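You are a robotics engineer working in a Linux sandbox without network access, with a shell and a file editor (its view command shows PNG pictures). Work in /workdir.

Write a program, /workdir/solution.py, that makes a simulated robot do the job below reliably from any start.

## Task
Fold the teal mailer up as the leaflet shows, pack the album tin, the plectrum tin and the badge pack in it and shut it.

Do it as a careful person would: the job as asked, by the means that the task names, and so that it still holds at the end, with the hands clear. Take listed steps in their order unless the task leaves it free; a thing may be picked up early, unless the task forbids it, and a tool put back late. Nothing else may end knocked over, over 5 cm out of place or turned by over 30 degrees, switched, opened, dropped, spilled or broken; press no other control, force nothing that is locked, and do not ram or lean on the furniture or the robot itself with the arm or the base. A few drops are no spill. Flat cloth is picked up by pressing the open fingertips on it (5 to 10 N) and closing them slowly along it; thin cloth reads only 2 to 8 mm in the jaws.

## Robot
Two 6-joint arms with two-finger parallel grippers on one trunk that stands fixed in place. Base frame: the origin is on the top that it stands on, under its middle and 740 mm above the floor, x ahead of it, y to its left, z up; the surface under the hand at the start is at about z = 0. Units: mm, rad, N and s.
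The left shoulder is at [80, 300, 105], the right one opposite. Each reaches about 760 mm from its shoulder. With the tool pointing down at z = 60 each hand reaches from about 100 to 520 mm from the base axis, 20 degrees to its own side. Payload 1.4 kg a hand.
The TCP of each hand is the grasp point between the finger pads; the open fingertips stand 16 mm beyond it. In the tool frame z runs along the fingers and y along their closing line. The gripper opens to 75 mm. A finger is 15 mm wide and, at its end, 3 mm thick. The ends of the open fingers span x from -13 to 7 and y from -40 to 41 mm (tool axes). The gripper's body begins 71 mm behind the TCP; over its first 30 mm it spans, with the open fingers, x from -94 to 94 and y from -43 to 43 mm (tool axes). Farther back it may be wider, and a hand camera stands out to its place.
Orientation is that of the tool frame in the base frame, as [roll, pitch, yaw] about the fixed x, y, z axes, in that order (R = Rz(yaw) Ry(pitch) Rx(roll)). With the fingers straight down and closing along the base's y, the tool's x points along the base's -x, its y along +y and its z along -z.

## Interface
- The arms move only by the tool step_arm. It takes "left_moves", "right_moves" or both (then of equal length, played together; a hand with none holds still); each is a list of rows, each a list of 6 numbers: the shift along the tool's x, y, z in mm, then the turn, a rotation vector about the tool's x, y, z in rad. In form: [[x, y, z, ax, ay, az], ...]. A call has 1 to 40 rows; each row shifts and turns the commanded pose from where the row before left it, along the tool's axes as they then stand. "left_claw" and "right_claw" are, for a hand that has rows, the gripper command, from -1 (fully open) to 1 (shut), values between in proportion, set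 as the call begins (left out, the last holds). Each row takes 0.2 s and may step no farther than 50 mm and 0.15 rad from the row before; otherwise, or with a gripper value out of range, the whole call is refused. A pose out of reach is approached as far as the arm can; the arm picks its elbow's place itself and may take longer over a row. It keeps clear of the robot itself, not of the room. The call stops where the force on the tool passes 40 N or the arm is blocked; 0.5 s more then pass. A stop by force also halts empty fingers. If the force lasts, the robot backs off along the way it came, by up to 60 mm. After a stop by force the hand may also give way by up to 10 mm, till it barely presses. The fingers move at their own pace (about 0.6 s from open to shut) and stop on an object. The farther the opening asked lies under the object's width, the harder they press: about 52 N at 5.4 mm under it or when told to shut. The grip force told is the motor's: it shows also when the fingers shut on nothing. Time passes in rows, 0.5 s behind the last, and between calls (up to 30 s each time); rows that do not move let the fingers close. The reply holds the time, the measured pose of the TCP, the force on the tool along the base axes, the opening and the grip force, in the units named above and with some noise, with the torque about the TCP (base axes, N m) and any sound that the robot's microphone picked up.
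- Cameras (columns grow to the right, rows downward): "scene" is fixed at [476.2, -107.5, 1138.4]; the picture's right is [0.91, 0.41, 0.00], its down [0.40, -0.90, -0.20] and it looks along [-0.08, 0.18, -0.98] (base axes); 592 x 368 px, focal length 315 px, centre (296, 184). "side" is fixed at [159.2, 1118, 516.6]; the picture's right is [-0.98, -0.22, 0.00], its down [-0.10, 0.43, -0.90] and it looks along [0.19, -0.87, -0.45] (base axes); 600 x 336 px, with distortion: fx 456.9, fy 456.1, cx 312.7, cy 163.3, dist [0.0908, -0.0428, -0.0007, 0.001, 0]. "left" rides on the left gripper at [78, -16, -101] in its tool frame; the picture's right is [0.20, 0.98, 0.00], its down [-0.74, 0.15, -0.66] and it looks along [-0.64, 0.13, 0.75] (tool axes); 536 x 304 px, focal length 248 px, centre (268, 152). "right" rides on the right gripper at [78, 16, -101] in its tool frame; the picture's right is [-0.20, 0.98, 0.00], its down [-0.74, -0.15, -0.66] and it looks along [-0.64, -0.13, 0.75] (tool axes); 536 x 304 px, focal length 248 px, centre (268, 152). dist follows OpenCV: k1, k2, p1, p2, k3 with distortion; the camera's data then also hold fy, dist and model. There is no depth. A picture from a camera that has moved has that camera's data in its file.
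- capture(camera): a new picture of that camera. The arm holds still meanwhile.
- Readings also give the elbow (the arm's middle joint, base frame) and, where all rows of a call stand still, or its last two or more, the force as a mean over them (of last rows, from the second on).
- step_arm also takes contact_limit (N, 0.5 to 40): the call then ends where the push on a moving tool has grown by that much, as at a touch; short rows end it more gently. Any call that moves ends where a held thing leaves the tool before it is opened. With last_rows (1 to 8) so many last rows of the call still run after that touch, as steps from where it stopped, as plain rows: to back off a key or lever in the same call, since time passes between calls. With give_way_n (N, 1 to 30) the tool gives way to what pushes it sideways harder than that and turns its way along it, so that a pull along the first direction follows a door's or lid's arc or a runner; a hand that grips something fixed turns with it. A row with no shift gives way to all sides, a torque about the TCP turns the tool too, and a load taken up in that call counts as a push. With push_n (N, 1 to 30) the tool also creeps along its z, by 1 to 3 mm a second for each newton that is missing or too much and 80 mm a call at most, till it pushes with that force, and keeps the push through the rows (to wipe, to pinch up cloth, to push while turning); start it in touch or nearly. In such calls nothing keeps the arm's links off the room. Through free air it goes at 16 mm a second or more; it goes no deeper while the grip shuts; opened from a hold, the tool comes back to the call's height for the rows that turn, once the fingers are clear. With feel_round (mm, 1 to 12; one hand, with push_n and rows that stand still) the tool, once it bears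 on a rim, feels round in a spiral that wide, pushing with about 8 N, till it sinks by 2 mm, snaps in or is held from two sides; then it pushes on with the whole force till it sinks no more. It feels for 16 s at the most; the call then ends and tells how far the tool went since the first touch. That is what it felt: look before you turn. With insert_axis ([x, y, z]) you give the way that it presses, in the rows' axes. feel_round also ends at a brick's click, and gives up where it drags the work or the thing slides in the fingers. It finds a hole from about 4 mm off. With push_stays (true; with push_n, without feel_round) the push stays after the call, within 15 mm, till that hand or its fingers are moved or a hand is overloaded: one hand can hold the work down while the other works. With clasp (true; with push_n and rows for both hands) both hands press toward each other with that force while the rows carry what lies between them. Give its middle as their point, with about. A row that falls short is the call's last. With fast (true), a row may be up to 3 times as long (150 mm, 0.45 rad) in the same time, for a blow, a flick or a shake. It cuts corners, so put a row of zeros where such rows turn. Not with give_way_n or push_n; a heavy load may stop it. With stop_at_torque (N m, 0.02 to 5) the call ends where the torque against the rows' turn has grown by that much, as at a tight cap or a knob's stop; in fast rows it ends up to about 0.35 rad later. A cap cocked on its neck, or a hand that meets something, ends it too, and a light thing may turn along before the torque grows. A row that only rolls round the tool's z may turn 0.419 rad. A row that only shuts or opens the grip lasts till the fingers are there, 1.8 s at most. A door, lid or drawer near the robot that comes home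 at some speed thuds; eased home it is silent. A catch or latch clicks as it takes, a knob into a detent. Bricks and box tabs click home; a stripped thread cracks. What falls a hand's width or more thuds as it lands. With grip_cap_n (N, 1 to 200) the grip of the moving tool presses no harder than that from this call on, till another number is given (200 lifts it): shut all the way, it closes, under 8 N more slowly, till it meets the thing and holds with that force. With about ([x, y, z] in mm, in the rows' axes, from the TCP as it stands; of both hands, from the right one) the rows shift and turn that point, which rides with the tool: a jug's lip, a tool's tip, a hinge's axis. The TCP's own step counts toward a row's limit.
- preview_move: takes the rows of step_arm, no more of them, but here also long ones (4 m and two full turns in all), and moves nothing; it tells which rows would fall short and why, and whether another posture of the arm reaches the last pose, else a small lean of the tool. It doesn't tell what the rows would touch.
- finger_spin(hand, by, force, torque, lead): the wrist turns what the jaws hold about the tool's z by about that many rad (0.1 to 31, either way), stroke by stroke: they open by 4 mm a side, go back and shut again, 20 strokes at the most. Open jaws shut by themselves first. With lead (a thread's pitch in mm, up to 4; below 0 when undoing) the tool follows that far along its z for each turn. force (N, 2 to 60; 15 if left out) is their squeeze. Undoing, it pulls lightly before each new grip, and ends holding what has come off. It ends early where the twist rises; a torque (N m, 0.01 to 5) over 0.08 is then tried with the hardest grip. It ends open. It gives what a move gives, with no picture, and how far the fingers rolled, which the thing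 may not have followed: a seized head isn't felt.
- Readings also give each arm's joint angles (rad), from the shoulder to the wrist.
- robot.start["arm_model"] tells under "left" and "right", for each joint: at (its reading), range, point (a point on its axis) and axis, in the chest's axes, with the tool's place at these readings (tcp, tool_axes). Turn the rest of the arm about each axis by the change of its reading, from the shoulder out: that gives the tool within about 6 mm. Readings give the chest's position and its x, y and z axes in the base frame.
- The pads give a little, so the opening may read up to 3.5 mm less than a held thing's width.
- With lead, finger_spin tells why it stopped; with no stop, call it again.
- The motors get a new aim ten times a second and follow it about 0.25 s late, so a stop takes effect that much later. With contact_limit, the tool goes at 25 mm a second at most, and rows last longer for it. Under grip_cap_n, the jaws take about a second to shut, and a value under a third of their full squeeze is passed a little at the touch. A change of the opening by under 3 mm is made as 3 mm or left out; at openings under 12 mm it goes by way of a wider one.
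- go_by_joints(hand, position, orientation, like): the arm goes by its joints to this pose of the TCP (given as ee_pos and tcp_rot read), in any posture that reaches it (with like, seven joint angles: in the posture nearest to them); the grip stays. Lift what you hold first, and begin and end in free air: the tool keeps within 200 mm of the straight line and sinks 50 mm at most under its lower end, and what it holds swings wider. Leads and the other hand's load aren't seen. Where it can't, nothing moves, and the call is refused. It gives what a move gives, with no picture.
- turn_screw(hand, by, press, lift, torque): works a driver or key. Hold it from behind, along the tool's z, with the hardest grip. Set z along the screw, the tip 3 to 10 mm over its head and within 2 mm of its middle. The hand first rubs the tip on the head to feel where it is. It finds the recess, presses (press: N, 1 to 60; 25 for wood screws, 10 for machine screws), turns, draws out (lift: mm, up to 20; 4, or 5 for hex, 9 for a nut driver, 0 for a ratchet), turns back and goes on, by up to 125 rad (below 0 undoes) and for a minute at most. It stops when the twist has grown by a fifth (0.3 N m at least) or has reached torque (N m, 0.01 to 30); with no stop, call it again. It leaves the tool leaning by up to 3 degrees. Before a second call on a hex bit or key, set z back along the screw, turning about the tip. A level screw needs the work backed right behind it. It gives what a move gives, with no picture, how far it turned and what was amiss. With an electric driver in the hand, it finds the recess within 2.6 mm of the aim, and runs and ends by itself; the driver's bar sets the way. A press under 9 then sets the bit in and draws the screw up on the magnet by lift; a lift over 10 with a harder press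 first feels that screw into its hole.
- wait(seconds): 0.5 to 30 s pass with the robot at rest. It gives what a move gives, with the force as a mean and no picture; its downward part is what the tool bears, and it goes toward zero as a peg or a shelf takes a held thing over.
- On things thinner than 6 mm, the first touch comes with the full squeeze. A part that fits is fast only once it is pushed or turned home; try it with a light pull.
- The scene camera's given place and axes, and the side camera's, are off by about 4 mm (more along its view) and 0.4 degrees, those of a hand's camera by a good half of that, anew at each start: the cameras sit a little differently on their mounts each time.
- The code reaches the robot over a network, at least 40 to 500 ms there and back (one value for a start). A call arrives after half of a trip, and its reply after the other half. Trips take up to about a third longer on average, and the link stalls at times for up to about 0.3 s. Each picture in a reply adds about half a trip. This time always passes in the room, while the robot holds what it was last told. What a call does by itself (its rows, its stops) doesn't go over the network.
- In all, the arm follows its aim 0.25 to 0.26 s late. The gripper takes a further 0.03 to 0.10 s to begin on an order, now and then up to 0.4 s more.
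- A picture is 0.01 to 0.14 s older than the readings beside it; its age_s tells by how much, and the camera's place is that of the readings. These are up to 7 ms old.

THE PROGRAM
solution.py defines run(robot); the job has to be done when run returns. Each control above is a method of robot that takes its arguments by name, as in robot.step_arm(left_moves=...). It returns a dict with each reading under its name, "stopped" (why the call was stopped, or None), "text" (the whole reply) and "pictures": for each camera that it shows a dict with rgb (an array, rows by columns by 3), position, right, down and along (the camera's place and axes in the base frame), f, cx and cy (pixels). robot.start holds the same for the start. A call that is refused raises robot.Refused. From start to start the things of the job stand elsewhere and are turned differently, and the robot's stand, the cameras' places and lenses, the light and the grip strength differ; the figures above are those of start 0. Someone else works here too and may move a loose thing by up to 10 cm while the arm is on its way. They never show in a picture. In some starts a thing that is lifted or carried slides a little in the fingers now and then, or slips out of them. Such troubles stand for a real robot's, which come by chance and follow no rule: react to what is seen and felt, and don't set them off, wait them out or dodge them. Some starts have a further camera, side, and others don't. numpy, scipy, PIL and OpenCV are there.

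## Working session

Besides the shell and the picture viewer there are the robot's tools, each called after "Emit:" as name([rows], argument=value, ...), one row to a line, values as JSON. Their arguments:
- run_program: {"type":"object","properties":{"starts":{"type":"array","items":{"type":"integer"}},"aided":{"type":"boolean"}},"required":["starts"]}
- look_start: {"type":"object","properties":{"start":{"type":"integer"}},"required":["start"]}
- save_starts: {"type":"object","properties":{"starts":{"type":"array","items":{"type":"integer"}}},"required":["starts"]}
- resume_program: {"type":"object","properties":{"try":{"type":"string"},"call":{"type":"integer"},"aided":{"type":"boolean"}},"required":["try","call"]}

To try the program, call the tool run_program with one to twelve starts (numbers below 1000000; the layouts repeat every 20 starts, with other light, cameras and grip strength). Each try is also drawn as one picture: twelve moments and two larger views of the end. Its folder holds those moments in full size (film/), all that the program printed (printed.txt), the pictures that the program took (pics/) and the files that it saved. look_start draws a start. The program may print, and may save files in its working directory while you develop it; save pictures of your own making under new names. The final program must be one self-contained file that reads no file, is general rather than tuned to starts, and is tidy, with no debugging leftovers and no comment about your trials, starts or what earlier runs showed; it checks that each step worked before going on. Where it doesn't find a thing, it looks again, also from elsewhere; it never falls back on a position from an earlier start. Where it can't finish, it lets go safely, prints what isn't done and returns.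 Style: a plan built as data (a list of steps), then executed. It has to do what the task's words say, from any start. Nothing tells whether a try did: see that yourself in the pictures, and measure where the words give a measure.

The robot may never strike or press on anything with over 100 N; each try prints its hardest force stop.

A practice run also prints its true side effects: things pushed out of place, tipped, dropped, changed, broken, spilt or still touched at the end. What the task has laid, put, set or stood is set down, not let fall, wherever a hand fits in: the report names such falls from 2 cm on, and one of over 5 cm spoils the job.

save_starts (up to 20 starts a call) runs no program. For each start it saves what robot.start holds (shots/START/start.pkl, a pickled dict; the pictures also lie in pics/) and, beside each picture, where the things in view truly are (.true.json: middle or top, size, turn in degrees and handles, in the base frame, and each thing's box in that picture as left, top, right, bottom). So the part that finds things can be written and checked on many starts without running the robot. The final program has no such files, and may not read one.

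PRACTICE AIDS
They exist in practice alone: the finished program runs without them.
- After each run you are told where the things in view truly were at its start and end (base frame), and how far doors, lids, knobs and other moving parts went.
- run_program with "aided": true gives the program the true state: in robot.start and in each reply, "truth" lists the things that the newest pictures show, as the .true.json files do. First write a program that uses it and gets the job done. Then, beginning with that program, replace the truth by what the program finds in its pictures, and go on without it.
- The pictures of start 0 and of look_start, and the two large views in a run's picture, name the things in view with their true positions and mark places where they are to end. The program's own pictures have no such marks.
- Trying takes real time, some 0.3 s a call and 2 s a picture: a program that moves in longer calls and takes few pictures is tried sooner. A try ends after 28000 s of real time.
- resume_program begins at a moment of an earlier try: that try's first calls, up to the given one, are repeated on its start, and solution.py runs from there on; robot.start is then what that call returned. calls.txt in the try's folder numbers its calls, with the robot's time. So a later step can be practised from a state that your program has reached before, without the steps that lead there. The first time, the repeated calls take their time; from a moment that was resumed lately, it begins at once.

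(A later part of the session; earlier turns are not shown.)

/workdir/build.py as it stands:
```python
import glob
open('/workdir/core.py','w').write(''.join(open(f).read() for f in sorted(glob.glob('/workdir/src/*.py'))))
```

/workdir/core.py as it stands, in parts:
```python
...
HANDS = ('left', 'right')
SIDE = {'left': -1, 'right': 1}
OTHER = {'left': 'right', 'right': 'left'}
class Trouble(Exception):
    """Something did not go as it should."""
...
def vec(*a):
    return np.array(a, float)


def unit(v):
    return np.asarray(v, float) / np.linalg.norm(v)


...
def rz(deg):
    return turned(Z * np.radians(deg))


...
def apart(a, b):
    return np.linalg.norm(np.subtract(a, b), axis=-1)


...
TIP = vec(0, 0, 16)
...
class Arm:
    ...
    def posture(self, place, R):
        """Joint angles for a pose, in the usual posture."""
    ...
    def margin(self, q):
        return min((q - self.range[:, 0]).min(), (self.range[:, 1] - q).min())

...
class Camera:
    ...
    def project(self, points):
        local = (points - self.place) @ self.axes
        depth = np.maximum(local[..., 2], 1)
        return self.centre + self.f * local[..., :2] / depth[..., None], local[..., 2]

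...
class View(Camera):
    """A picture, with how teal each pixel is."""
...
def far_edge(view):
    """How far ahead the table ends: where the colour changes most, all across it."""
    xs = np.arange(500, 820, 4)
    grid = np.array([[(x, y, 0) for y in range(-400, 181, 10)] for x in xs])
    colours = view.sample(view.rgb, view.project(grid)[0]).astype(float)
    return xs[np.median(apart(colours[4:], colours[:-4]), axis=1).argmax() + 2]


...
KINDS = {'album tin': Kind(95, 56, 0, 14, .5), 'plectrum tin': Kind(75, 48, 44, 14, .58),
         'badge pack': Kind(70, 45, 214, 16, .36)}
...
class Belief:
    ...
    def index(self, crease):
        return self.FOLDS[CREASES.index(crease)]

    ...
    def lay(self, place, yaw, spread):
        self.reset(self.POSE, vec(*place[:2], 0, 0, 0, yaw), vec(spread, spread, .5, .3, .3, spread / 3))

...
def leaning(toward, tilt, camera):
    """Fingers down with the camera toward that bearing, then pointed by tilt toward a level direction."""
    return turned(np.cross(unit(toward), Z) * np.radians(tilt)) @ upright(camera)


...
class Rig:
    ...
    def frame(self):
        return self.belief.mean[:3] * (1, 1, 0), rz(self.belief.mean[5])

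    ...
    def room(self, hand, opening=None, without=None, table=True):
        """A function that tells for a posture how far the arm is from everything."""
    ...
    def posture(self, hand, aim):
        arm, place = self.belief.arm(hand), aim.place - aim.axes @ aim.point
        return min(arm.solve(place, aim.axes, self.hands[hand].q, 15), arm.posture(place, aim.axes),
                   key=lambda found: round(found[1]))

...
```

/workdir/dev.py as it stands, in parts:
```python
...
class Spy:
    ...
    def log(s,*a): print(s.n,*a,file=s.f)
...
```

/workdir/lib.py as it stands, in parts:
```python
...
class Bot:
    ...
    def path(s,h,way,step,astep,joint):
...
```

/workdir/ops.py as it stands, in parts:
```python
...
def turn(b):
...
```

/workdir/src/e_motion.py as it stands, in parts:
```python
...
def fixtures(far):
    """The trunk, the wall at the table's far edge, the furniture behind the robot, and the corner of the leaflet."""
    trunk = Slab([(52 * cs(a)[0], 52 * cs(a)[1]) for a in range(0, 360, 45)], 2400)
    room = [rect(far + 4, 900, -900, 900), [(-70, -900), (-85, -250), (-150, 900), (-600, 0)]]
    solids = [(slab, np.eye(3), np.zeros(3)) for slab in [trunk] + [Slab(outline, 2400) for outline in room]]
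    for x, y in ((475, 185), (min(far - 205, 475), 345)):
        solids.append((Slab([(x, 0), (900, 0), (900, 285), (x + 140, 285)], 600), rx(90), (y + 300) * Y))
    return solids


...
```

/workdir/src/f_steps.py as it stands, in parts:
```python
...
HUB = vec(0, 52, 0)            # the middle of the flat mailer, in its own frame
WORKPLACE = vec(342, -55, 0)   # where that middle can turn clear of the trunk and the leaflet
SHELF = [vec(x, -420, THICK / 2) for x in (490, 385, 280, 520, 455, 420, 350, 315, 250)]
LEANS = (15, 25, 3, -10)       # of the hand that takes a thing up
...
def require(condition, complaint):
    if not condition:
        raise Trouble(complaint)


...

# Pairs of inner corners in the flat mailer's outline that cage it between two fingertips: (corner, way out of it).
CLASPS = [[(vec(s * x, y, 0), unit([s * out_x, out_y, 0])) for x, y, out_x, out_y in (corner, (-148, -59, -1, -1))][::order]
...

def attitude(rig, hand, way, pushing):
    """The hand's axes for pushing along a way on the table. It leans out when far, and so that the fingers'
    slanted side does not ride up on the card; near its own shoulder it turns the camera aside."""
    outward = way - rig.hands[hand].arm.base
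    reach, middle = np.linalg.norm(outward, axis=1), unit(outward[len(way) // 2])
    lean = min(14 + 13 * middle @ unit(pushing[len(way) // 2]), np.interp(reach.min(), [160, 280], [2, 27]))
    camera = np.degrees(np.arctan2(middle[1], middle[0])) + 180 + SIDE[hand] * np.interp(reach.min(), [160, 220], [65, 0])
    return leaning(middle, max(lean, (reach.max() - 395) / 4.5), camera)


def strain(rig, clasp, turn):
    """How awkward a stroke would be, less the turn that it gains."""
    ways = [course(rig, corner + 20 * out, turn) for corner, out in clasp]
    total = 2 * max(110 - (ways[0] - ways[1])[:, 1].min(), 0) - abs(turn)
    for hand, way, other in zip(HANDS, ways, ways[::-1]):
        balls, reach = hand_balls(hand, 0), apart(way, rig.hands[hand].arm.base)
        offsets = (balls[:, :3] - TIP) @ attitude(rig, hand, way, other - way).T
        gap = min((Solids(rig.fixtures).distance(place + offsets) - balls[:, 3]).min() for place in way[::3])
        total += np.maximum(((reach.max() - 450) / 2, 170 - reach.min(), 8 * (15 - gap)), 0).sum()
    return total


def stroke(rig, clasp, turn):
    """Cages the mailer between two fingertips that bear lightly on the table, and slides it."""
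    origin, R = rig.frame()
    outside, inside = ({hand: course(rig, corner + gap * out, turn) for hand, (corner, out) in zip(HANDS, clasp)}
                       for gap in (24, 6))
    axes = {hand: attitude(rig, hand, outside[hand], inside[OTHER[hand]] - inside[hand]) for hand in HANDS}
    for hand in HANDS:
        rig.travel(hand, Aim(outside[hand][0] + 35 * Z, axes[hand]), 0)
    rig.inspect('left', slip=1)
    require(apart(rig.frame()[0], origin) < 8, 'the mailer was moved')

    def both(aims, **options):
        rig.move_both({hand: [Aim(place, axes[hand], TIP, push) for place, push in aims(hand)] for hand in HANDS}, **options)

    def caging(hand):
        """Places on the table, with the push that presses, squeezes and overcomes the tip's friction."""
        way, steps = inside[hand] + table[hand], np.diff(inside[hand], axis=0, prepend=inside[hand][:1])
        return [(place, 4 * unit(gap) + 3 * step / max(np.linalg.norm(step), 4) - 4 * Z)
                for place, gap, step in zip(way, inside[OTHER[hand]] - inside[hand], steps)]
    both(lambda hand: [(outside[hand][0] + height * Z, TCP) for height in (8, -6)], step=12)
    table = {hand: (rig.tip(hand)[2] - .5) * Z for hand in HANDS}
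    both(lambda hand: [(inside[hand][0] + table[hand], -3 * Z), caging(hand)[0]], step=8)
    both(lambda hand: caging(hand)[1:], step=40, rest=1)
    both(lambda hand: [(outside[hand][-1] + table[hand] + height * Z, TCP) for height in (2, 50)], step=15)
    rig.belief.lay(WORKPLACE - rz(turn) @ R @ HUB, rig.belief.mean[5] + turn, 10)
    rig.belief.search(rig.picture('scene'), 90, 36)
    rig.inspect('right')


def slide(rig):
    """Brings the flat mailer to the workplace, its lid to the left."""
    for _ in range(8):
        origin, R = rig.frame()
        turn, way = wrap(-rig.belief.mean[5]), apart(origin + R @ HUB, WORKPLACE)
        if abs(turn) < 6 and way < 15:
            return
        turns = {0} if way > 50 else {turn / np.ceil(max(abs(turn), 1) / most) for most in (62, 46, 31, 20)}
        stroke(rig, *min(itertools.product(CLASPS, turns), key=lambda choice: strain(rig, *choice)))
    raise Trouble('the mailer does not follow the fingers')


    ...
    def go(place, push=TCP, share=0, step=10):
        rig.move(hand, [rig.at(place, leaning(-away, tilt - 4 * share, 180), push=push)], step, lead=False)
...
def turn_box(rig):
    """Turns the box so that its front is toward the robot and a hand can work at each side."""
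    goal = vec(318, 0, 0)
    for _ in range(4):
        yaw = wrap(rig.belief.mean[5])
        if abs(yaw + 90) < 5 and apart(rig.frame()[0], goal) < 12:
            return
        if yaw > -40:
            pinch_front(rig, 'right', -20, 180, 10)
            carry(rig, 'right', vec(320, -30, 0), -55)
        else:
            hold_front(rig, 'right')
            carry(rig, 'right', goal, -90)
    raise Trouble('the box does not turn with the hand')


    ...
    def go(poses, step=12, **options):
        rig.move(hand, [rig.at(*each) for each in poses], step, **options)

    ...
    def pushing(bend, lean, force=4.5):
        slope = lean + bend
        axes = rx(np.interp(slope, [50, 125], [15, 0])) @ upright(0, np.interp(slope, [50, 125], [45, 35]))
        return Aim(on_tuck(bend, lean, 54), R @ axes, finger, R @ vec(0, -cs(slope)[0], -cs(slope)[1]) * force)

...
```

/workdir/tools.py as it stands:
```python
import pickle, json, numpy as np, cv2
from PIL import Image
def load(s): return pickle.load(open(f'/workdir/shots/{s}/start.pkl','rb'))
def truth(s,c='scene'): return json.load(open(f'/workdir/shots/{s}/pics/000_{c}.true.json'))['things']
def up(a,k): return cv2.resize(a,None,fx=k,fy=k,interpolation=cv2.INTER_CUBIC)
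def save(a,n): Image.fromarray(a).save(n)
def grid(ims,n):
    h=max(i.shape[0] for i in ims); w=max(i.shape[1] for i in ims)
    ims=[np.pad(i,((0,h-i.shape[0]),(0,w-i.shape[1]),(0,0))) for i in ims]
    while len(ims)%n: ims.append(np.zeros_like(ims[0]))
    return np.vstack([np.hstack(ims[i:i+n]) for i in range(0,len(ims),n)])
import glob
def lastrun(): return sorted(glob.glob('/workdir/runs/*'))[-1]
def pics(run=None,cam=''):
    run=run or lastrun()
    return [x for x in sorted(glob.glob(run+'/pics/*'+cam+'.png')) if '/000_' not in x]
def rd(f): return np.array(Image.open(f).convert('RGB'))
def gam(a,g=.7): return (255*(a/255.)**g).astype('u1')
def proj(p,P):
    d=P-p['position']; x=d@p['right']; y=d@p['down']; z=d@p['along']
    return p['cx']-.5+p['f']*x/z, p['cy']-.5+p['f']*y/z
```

View /workdir/tmp/v.png

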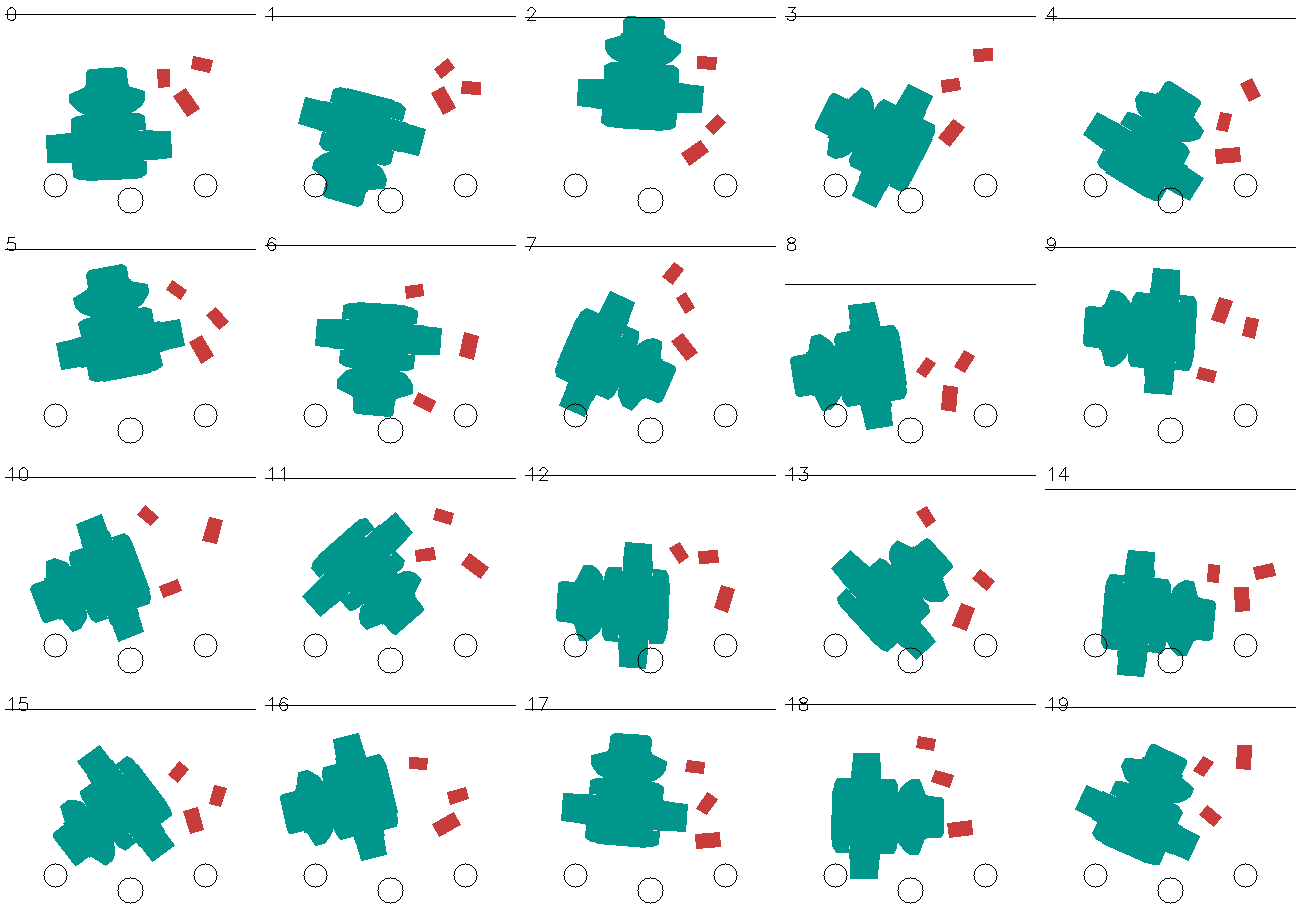

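```bash
cd /workdir && python - <<'E'
import re
p='src/f_steps.py'; s=open(p).read()
a=s.index("# Pairs of inner corners"); b=s.index("def attitude(")
s=s[:a]+'''# Pairs of places on the flat mailer's outline for two fingertips, each as (x, y, and the way out of it), after
# how unsure the hold is: inner corners cage the mailer, plain edges hold it by friction.
CLASPS = [(doubt, [(vec(s * x, y, 0), unit([s * out_x, out_y, 0])) for x, y, out_x, out_y in pair[::order]])
          for doubt, *pair in ((0, (148, 59, 1, 1), (-148, -59, -1, -1)), (0, (81, 241, .8, .6), (-148, -59, -1, -1)),
                               (60, (50, 313, 0, 1), (50, -131.5, 0, -1)), (60, (249, 10, 1, 0), (-249, 10, -1, 0)))
          for s in (1, -1) for order in (1, -1)]


def workplace(rig):
    """Where the middle of the flat mailer can turn clear of the trunk, the leaflet and the wall."""
    return vec(min(342, rig.far - 272), -55, 0)


def course(rig, point, turn):
    """The way of a point of the mailer as it goes to the workplace with this turn."""
    origin, R = rig.frame()
    hub, goal = origin + R @ HUB, workplace(rig)
    shares = np.linspace(0, 1, max(3, int(abs(turn) / 5), int(apart(hub, goal) / 12)) + 1)
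    return np.array([hub + (goal - hub) * f + rz(turn * f) @ R @ (point - HUB) for f in shares])


'''+s[b:]
a=s.index("def strain("); b=s.index("def stroke(")
s=s[:a]+'''def strain(rig, clasp, turn):
    """How awkward a stroke would be for the arms."""
    ways = [course(rig, corner + 20 * out, turn) for corner, out in clasp]
    total = 2 * max(110 - (ways[0] - ways[1])[:, 1].min(), 0)
    for hand, way, other in zip(HANDS, ways, ways[::-1]):
        if total > 300:
            return np.inf
        arm, axes, clearance = rig.belief.arm(hand), attitude(rig, hand, way, other - way), rig.room(hand, 0, table=False)
        found = [arm.posture(place - axes @ TIP, axes) for place in way[[0, len(way) // 2, -1]]]
        total += max(apart(way, arm.base).max() - 450, 0) / 2
        total += max(10 * miss + 10 * max(12 - clearance(q), 0) + 500 * max(.2 - arm.margin(q), 0) for q, miss in found)
    return total


'''+s[b:]
s=s.replace("rig.belief.lay(WORKPLACE - rz(turn)","rig.belief.lay(workplace(rig) - rz(turn)")
s=s.replace("apart(origin + R @ HUB, WORKPLACE)","apart(origin + R @ HUB, workplace(rig))")
s=s.replace("WORKPLACE = vec(342, -55, 0)   # where that middle can turn clear of the trunk and the leaflet\n","")
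s=s.replace("""        stroke(rig, *min(itertools.product(CLASPS, turns), key=lambda choice: strain(rig, *choice)))
""","""        choices = [(doubt + strain(rig, clasp, share) - abs(share), clasp, share) for doubt, clasp in CLASPS for share in turns]
        stroke(rig, *min(choices, key=lambda choice: choice[0])[1:])
""")
open(p,'w').write(s)
p='dev.py'; s=open(p).read()
s+='''
_stroke=core.stroke
def stroke(rig,clasp,turn):
    SPY.log('   STROKE',[c[:2].tolist() for c,o in clasp],round(turn),'strain',round(core.strain(rig,clasp,turn)),[core.course(rig,c,turn)[[0,-1],:2].round().tolist() for c,o in clasp])
    return _stroke(rig,clasp,turn)
core.stroke=stroke
'''
open(p,'w').write(s)
E
python build.py; time python tmp/fake.py "line the cameras up there" 8 12 14 18 1 4 13 2; grep -E "STROKE|TIGHT|MARGIN|!!|NEAR|END" /tmp/dry/log.txt | cut -c1-200
```

```text
75 

64 

120 

122 

86 

86 

97 

89 
53    STROKE [[50.0, 313.0], [50.0, -131.5]] 0 strain 1 [[[263.0, 475.0], [325.0, 210.0]], [[325.0, 35.0], [387.0, -230.0]]]
64    STROKE [[81.0, 241.0], [-148.0, -59.0]] -8 strain 1 [[[366.0, 143.0], [393.0, 134.0]], [[181.0, -186.0], [164.0, -166.0]]]
75 ## END t=108 cpu=18 
53    STROKE [[50.0, 313.0], [50.0, -131.5]] 0 strain 1 [[[284.0, 368.0], [406.0, 203.0]], [[261.0, -76.0], [382.0, -241.0]]]
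64 ## END t=88 cpu=31 
53    STROKE [[-50.0, -131.5], [-50.0, 313.0]] 0 strain 198 [[[246.0, 263.0], [408.0, 123.0]], [[208.0, -180.0], [369.0, -319.0]]]
56 stroke>travel  r[-50,337,35] e[-0,0,0] F[1,0,-1] w0.0 NEAR:rcam-own8 
59 stroke  l[-50,-156,-6] e[0,0,0] F[-0,1,1] r[-50,337,-6] e[-0,0,0] F[1,0,-1] NEAR:rcam-own-4 
60 stroke  l[-50,-137,-7] e[-0,0,0] F[-0,1,1] r[-50,319,-7] e[0,0,0] F[1,0,-1] NEAR:rcam-own-1 
61 stroke  l[-223,-13,-7] e[-0,-0,0] F[-0,1,1] r[-223,444,-6] e[-0,0,0] F[1,0,-1] NEAR:rcam-own10 
65    STROKE [[148.0, -59.0], [-81.0, 241.0]] -58 strain 1 [[[204.0, 68.0], [375.0, 127.0]], [[406.0, -250.0], [209.0, -212.0]]]
76    STROKE [[148.0, 59.0], [-148.0, -59.0]] -58 strain 22 [[[269.0, 74.0], [414.0, 75.0]], [[508.0, -137.0], [359.0, -239.0]]]
87    STROKE [[81.0, 241.0], [-148.0, -59.0]] -19 strain 1 [[[224.0, 113.0], [286.0, 143.0]], [[359.0, -239.0], [296.0, -234.0]]]
98    STROKE [[81.0, 241.0], [-148.0, -59.0]] -19 strain 60 [[[286.0, 143.0], [355.0, 150.0]], [[296.0, -234.0], [239.0, -209.0]]]
109    STROKE [[81.0, 241.0], [-148.0, -59.0]] -19 strain 0 [[[355.0, 150.0], [423.0, 134.0]], [[239.0, -209.0], [194.0, -166.0]]]
120 ## END t=147 cpu=51 
56    STROKE [[-50.0, -131.5], [-50.0, 313.0]] 0 strain 1 [[[348.0, 310.0], [395.0, 128.0]], [[341.0, -135.0], [387.0, -317.0]]]
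67    STROKE [[148.0, -59.0], [-81.0, 241.0]] -60 strain 17 [[[196.0, 59.0], [366.0, 128.0]], [[420.0, -245.0], [217.0, -218.0]]]
78    STROKE [[148.0, 59.0], [-148.0, -59.0]] -60 strain 25 [[[263.0, 71.0], [411.0, 76.0]], [[511.0, -130.0], [363.0, -239.0]]]
89    STROKE [[81.0, 241.0], [-148.0, -59.0]] -20 strain 0 [[[220.0, 110.0], [283.0, 142.0]], [[363.0, -239.0], [299.0, -235.0]]]
100    STROKE [[-50.0, 313.0], [-50.0, -131.5]] -20 strain 1 [[[137.0, 114.0], [206.0, 173.0]], [[421.0, -228.0], [357.0, -245.0]]]
111    STROKE [[81.0, 241.0], [-148.0, -59.0]] -20 strain 0 [[[354.0, 150.0], [423.0, 134.0]], [[241.0, -210.0], [194.0, -166.0]]]
122 ## END t=158 cpu=67 
53    STROKE [[148.0, 59.0], [-148.0, -59.0]] 0 strain 1 [[[275.0, 269.0], [374.0, 90.0]], [[313.0, -47.0], [411.0, -227.0]]]
64    STROKE [[81.0, 241.0], [-148.0, -59.0]] -38 strain 1 [[[180.0, 72.0], [291.0, 144.0]], [[411.0, -227.0], [292.0, -233.0]]]
75    STROKE [[-81.0, 241.0], [148.0, -59.0]] -38 strain 66 [[[163.0, 46.0], [261.0, 134.0]], [[527.0, -53.0], [490.0, -166.0]]]
86 ## END t=111 cpu=81 
53    STROKE [[-148.0, -59.0], [148.0, 59.0]] 0 strain 0 [[[201.0, 263.0], [326.0, 129.0]], [[145.0, -51.0], [270.0, -184.0]]]
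64    STROKE [[-148.0, -59.0], [148.0, 59.0]] 61 strain 0 [[[326.0, 129.0], [173.0, 21.0]], [[270.0, -184.0], [420.0, -181.0]]]
75    STROKE [[-148.0, 59.0], [148.0, -59.0]] 61 strain 6 [[[276.0, 78.0], [194.0, -48.0]], [[317.0, -238.0], [490.0, -166.0]]]
86 ## END t=110 cpu=96 
33 lay_aside>pick>travel  r[253,206,74] e[0,-0,-0] F[-1,0,0] w75.0 NEAR:rfore-behind9 
35 lay_aside>pick  r[253,206,4] e[0,0,0] F[-1,0,0] w75.0 NEAR:rfore-behind9 
37 lay_aside>pick  r[253,206,54] e[-0,-0,-0] F[-1,0,0] NEAR:rfore-behind9 
53    STROKE [[-148.0, -59.0], [81.0, 241.0]] 0 strain 1 [[[289.0, 250.0], [375.0, 127.0]], [[326.0, -125.0], [412.0, -248.0]]]
64    STROKE [[-148.0, -59.0], [148.0, 59.0]] 46 strain 1 [[[375.0, 127.0], [234.0, 96.0]], [[239.0, -161.0], [346.0, -203.0]]]
75    STROKE [[-148.0, -59.0], [148.0, 59.0]] 46 strain 0 [[[234.0, 96.0], [159.0, -27.0]], [[346.0, -203.0], [450.0, -156.0]]]
86    STROKE [[-148.0, 59.0], [148.0, -59.0]] 46 strain 6 [[[244.0, 56.0], [194.0, -48.0]], [[366.0, -238.0], [490.0, -166.0]]]
97 ## END t=128 cpu=109 
56    STROKE [[-148.0, -59.0], [148.0, 59.0]] 0 strain 3 [[[365.0, 190.0], [239.0, 99.0]], [[467.0, -112.0], [341.0, -203.0]]]
67    STROKE [[-148.0, -59.0], [148.0, 59.0]] 46 strain 1 [[[239.0, 99.0], [160.0, -24.0]], [[341.0, -203.0], [449.0, -158.0]]]
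78    STROKE [[-148.0, 59.0], [148.0, -59.0]] 46 strain 6 [[[245.0, 57.0], [194.0, -48.0]], [[363.0, -239.0], [490.0, -166.0]]]
89 ## END t=118 cpu=120 
real	2m2.710s
user	1m59.057s
sys	0m0.727s
```

```bash
cd /workdir && python - <<'E'
p='src/f_steps.py'; s=open(p).read()
a=s.index("def attitude("); b=s.index("def stroke(")
s=s[:a]+'''def attitude(rig, hand, way, pushing):
    """How awkward it is to push along a way on the table, and the hand's axes for it. The hand leans out when far,
    and so that the fingers' slanted side does not ride up on the card; if need be it turns its camera aside."""
    arm, clearance = rig.belief.arm(hand), rig.room(hand, 0, table=False)
    reach, middle = apart(way, arm.base), unit((way[len(way) // 2] - arm.base) * (1, 1, 0))
    lean = min(14 + 13 * middle @ unit(pushing[len(way) // 2]), np.interp(reach.min(), [160, 280], [2, 27]))
    best = np.inf, None
    for aside in (0, 35, -35, 70, -70):
        cost = abs(aside) / 7 + max(reach.max() - 450, 0) / 2
        if cost < best[0]:
            camera = np.degrees(np.arctan2(middle[1], middle[0])) + 180 + SIDE[hand] * aside
            axes = leaning(middle, max(lean, (reach.max() - 395) / 4.5), camera)
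            found = [arm.posture(place - axes @ TIP, axes) for place in way[[0, len(way) // 2, -1]]]
            cost += max(10 * miss + 10 * max(14 - clearance(q), 0) + 500 * max(.2 - arm.margin(q), 0) for q, miss in found)
            best = min(best, (cost, axes), key=lambda choice: choice[0])
    return best


def plan_stroke(rig, turns):
    """The clasp, the turn and the hands' axes that gain most for the least strain."""
    best = np.inf, None
    for turn, (doubt, clasp) in itertools.product(sorted(turns, key=abs, reverse=True), CLASPS):
        ways = [course(rig, corner + 20 * out, turn) for corner, out in clasp]
        cost, axes = doubt - abs(turn) + 2 * max(110 - (ways[0] - ways[1])[:, 1].min(), 0), {}
        for hand, way, other in zip(HANDS, ways, ways[::-1]):
            if cost < min(best[0], 300):
                strain, axes[hand] = attitude(rig, hand, way, other - way)
                cost += strain
        if cost < min(best[0], 300):
            best = cost, (clasp, turn, axes)
    require(best[1], 'the hands cannot get at the mailer')
    return best[1]


'''+s[b:]
s=s.replace("def stroke(rig, clasp, turn):","def stroke(rig, clasp, turn, axes):")
s=s.replace("""    axes = {hand: attitude(rig, hand, outside[hand], inside[OTHER[hand]] - inside[hand]) for hand in HANDS}
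""","")
a=s.index("        turns = {0} if way"); b=s.index("    raise Trouble('the mailer does not follow")
s=s[:a]+"""        turns = {0} if way > 50 else {turn / np.ceil(max(abs(turn), 1) / most) for most in (62, 46, 31, 20)}
        stroke(rig, *plan_stroke(rig, turns))
"""+s[b:]
s=s.replace("""    for _ in range(8):
        origin, R = rig.frame()
        turn, way""","""    for _ in range(10):
        origin, R = rig.frame()
        turn, way""")
open(p,'w').write(s)
p='dev.py'; s=open(p).read()
a=s.index("def stroke(rig,clasp,turn):")
s=s[:a]+'''def stroke(rig,clasp,turn,axes):
    SPY.log('   STROKE',[c[:2].tolist() for c,o in clasp],round(turn),[core.course(rig,c,turn)[[0,-1],:2].round().tolist() for c,o in clasp])
    return _stroke(rig,clasp,turn,axes)
core.stroke=stroke
'''
open(p,'w').write(s)
E
python build.py; time python tmp/fake.py "line the cameras up there" 14 18 1 ; grep -E "STROKE|TIGHT|MARGIN|!!|NEAR|END" /tmp/dry/log.txt | cut -c1-200; python tmp/fake.py "" 8; grep -E "TIGHT|MARGIN|!!|NEAR|END|GAP" /tmp/dry/log.txt | cut -c1-200
```

```text
97 

100 

86 
53    STROKE [[-50.0, -131.5], [-50.0, 313.0]] 0 [[[246.0, 263.0], [408.0, 123.0]], [[208.0, -180.0], [369.0, -319.0]]]
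64    STROKE [[148.0, -59.0], [-81.0, 241.0]] -58 [[[204.0, 68.0], [375.0, 127.0]], [[406.0, -250.0], [209.0, -212.0]]]
75    STROKE [[148.0, 59.0], [-148.0, -59.0]] -58 [[[269.0, 74.0], [414.0, 75.0]], [[508.0, -137.0], [359.0, -239.0]]]
86    STROKE [[81.0, 241.0], [-148.0, -59.0]] -58 [[[224.0, 113.0], [423.0, 134.0]], [[359.0, -239.0], [194.0, -166.0]]]
97 ## END t=122 cpu=19 
56    STROKE [[-50.0, -131.5], [-50.0, 313.0]] 0 [[[348.0, 310.0], [395.0, 128.0]], [[341.0, -135.0], [387.0, -317.0]]]
67    STROKE [[148.0, -59.0], [-81.0, 241.0]] -60 [[[196.0, 59.0], [366.0, 128.0]], [[420.0, -245.0], [217.0, -218.0]]]
78    STROKE [[148.0, 59.0], [-148.0, -59.0]] -60 [[[263.0, 71.0], [411.0, 76.0]], [[511.0, -130.0], [363.0, -239.0]]]
89    STROKE [[81.0, 241.0], [-148.0, -59.0]] -60 [[[220.0, 110.0], [423.0, 134.0]], [[363.0, -239.0], [194.0, -166.0]]]
100 ## END t=135 cpu=34 
53    STROKE [[148.0, 59.0], [-148.0, -59.0]] 0 [[[275.0, 269.0], [374.0, 90.0]], [[313.0, -47.0], [411.0, -227.0]]]
64    STROKE [[81.0, 241.0], [-148.0, -59.0]] -38 [[[180.0, 72.0], [291.0, 144.0]], [[411.0, -227.0], [292.0, -233.0]]]
75    STROKE [[81.0, 241.0], [-148.0, -59.0]] -38 [[[291.0, 144.0], [423.0, 134.0]], [[292.0, -233.0], [194.0, -166.0]]]
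86 ## END t=107 cpu=47 
!146 there is no room for the right hand.
FAILED fold up the back wall
146 
114    TIGHT left {'other': -63, 'floor': 35} [287. -72.  55.]
145    TIGHT right {'pole': -17, 'other': 30} [145. -92.  55.]
146 !! Trying to fold up the back wall: there is no room for the right hand.
146 ## END t=214 cpu=26 
real	0m48.736s
user	0m47.002s
sys	0m0.371s
```

```bash
cd /workdir && sed -i 's/rig.far - 272/rig.far - 250/' src/f_steps.py && python build.py;  python tmp/fake.py "" 8; grep -E "TIGHT|MARGIN|!!|NEAR|END|GAP" /tmp/dry/log.txt | cut -c1-200
cat > solution.py <<'E'
import sys; sys.path.insert(0,'/workdir')
import dev
def run(robot): dev.go(robot,tries=2)
E
```

```text
!182 there is no room for the left hand.
FAILED fold in the left back ear
182 
114    TIGHT left {'other': -63, 'floor': 35} [309. -72.  55.]
145    TIGHT right {'pole': 6, 'other': 30} [167. -92.  55.]
146 hold_down>approach>travel  r[-160,15,40] e[-0,-0,0] F[1,-0,0] w0.0 NEAR:rJ5-pole6 
149 hold_down  r[-160,15,3] e[0,0,0] F[1,-0,0] NEAR:rJ5-pole6 
156 fold_back  l[-55,7,27] e[-0,-0,-0] F[0,0,0] GAP-11 NEAR:lcam-rpalm-1 
157 fold_back  l[-55,5,23] e[-0,0,0] F[0,0,0] GAP-1 NEAR:lcam-rpalm-3 
158 fold_back  l[-55,160,85] e[0,-0,0] F[0,0,0] NEAR:lcam-rpalm-2 
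161 let_go  r[-160,15,63] e[0,0,-0] F[1,-0,0] NEAR:rJ5-pole6 
163 pinch_front>approach>travel  r[-17,-77,102] e[0,-0,-0] F[1,-0,0] w49.0 NEAR:rcam-own9 
182    TIGHT left {'leaflet2': -43, 'leaflet': 13} [430. 197.  75.]
182 !! Trying to fold in the left back ear: there is no room for the left hand.
182 ## END t=280 cpu=29 
```

```bash
cd /workdir && ls shots/8 shots/8/pics; python - <<'E'
import sys; sys.path.insert(0,'/workdir')
from dbg import *
from tools import load,truth
for n in (8,14,0):
    for t in truth(n):
        if 'mailer' not in t['name'] and t['name'] not in KINDS: print(n,{k:v for k,v in t.items() if k!='box'})
S=load(8); ims=[cv2.resize(S['pictures'][c]['rgb'],(1184,736)) for c in ('scene','side') if c in S['pictures']]
save(ims[0],'tmp/v.png')
E
```

```text
shots/8:
pics
start.pkl

shots/8/pics:
000_left.json
000_left.png
000_left.true.json
000_right.json
000_right.png
000_right.true.json
000_scene.json
000_scene.png
000_scene.true.json
000_side.json
000_side.png
000_side.true.json
```

View /workdir/tmp/v.png

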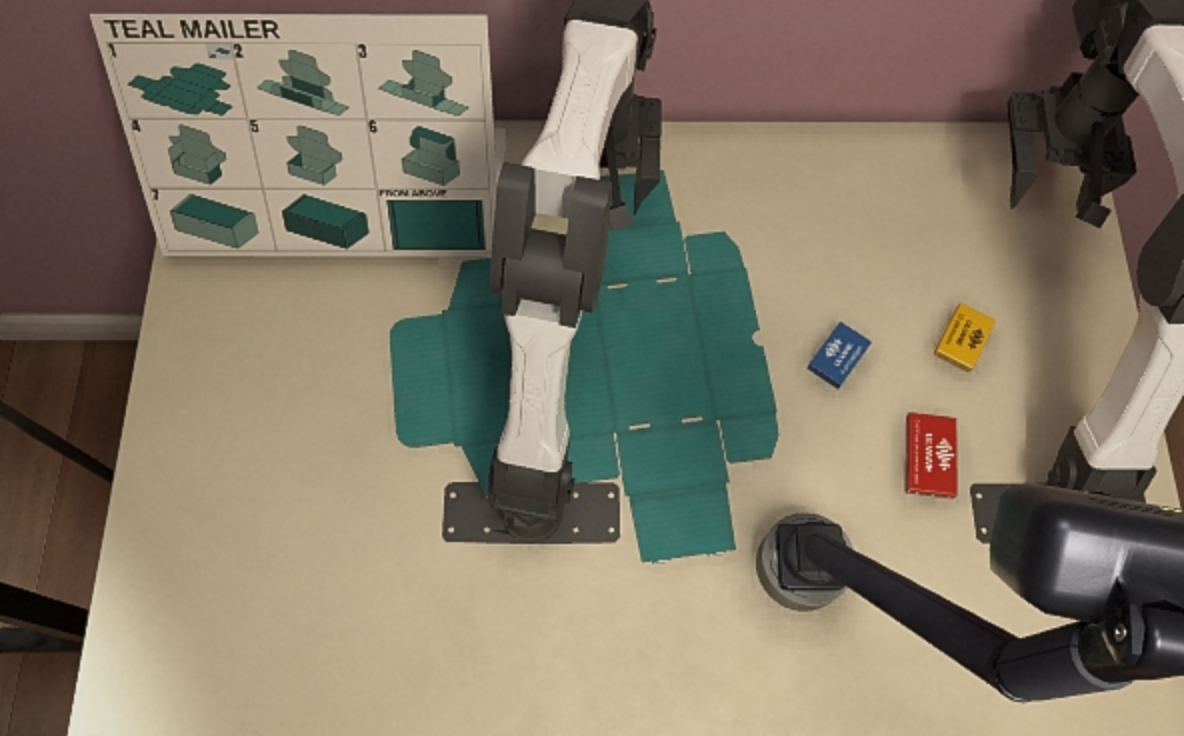

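```bash
cd /workdir && cat > tmp/top.py <<'E'
import sys; sys.path.insert(0,'/workdir')
from dbg import *
from tools import load,truth
ims=[]
for n in range(20):
    S=load(n); v=View('scene',S['pictures']['scene'])
    xs=np.arange(900,-150,-5.); ys=np.arange(850,-700,-5.)
    G=np.array([[(x,y,0) for y in ys] for x in xs]); px=v.project(G)[0].astype(np.float32)
    im=cv2.remap(v.rgb,px[...,0],px[...,1],cv2.INTER_LINEAR)
    P=lambda x,y:(int((850-y)/5),int((900-x)/5))
    far=far_edge(v)
    for x,y in ((475,185),(min(far-205,475),345)): cv2.polylines(im,[np.array([P(x,850),P(x,y),P(900,y)])],False,(255,0,0),1)
    cv2.line(im,P(200,-460),P(600,-460),(255,0,0),1)
    cv2.putText(im,str(n),(5,200),0,.6,(255,255,255),2); ims.append(im)
save(grid(ims,4),'/workdir/tmp/v.png')
E
python tmp/top.py
```

```text
(no output)
```

View /workdir/tmp/v.png

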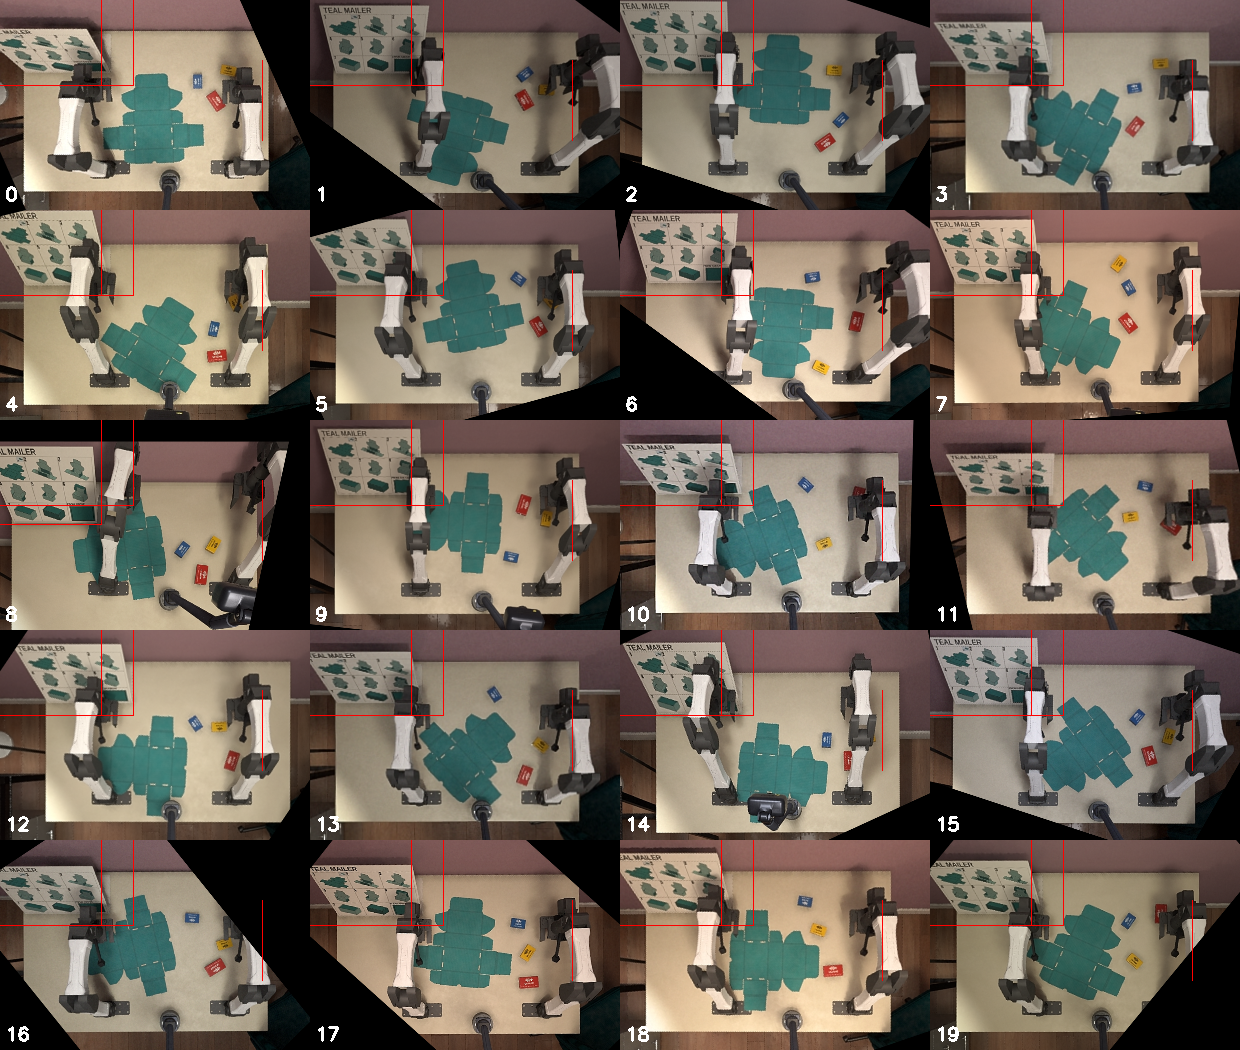

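```bash
cd /workdir && python - <<'E'
p='src/f_steps.py'; s=open(p).read()
s=s.replace("""    goal = vec(318, 0, 0)
""","""    goal = vec(318, np.interp(rig.far, [600, 680], [-55, 0]), 0)
""")
s=s.replace("""    \"\"\"Turns the box so that its front is toward the robot and a hand can work at each side.\"\"\"""","""    \"\"\"Turns the box so that its front is toward the robot and a hand can work at each side, clear of the leaflet.\"\"\"""")
open(p,'w').write(s)
E
python build.py;  python tmp/fake.py "" 8; grep -E "TIGHT|MARGIN|!!|NEAR|END|GAP" /tmp/dry/log.txt | cut -c1-200 | tail -n +10
```

```text
357 
186 sweep_finger  l[-56,64,25] e[-0,-0,-0] F[-0,0,0] NEAR:lpalm-leaf9 
198    TIGHT left {'other': 7, 'front': 28} [239.   0. 118.]
199 _front>pinch_front>approach>travel  l[-47,-77,104] e[0,0,0] F[-0,0,0] w49.0 GAP12 
215    MARGIN right 0.02 [2.5 1.7 1.3 0.  0.7 0.2]
223    MARGIN right 0.03 [2.  1.6 1.2 0.2 0.7 1.3]
234 roll_wall  r[80,-12,73] e[-0,-0,0] F[0,1,0] NEAR:rfore-behind8 
245    TIGHT right {'other': 6, 'front': 33} [ 253. -110.  119.]
246 _front>pinch_front>approach>travel  r[47,-64,106] e[-0,-0,-0] F[0,1,0] w49.0 GAP10 
282    TIGHT right {'other': -55, 'tuck': 23} [284. -55. 130.]
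350    MARGIN right 0.02 [2.6 1.5 1.5 0.  1.2 0.9]
351 tuck_in  r[129,-18,190] e[-0,-0,0] F[0,1,0] NEAR:rfore-behind10 
356    MARGIN right 0.03 [2.  1.5 1.3 0.2 1.5 2.1]
357 ## END t=574 cpu=39 
```

```bash
cd /workdir && sed -i 's/\[600, 680\], \[-55, 0\]/[600, 680], [-42, 0]/' src/f_steps.py && sed -i 's/(min(far - 205, 475), 345)/(min(far - 200, 475), 355)/' src/e_motion.py && python build.py;  python tmp/fake.py "" 8; grep -E "TIGHT|MARGIN|!!|NEAR|END|GAP" /tmp/dry/log.txt | cut -c1-200 | tail -n +10
```

```text
356 
198    TIGHT left {'other': 7, 'front': 28} [239.  13. 118.]
199 _front>pinch_front>approach>travel  l[-47,-77,104] e[0,0,0] F[-0,0,0] w49.0 GAP13 
214    MARGIN right 0.05 [2.6 1.7 1.3 0.1 0.7 0.3]
244    TIGHT right {'other': 6, 'front': 33} [253. -97. 119.]
245 _front>pinch_front>approach>travel  r[47,-64,106] e[0,0,-0] F[0,1,0] w49.0 GAP8 
281    TIGHT right {'other': -55, 'tuck': 23} [284. -42. 130.]
349    MARGIN right 0.03 [2.6 1.5 1.5 0.  1.2 0.9]
355    MARGIN right 0.04 [2.  1.5 1.3 0.2 1.5 2.1]
356 ## END t=562 cpu=38 
```

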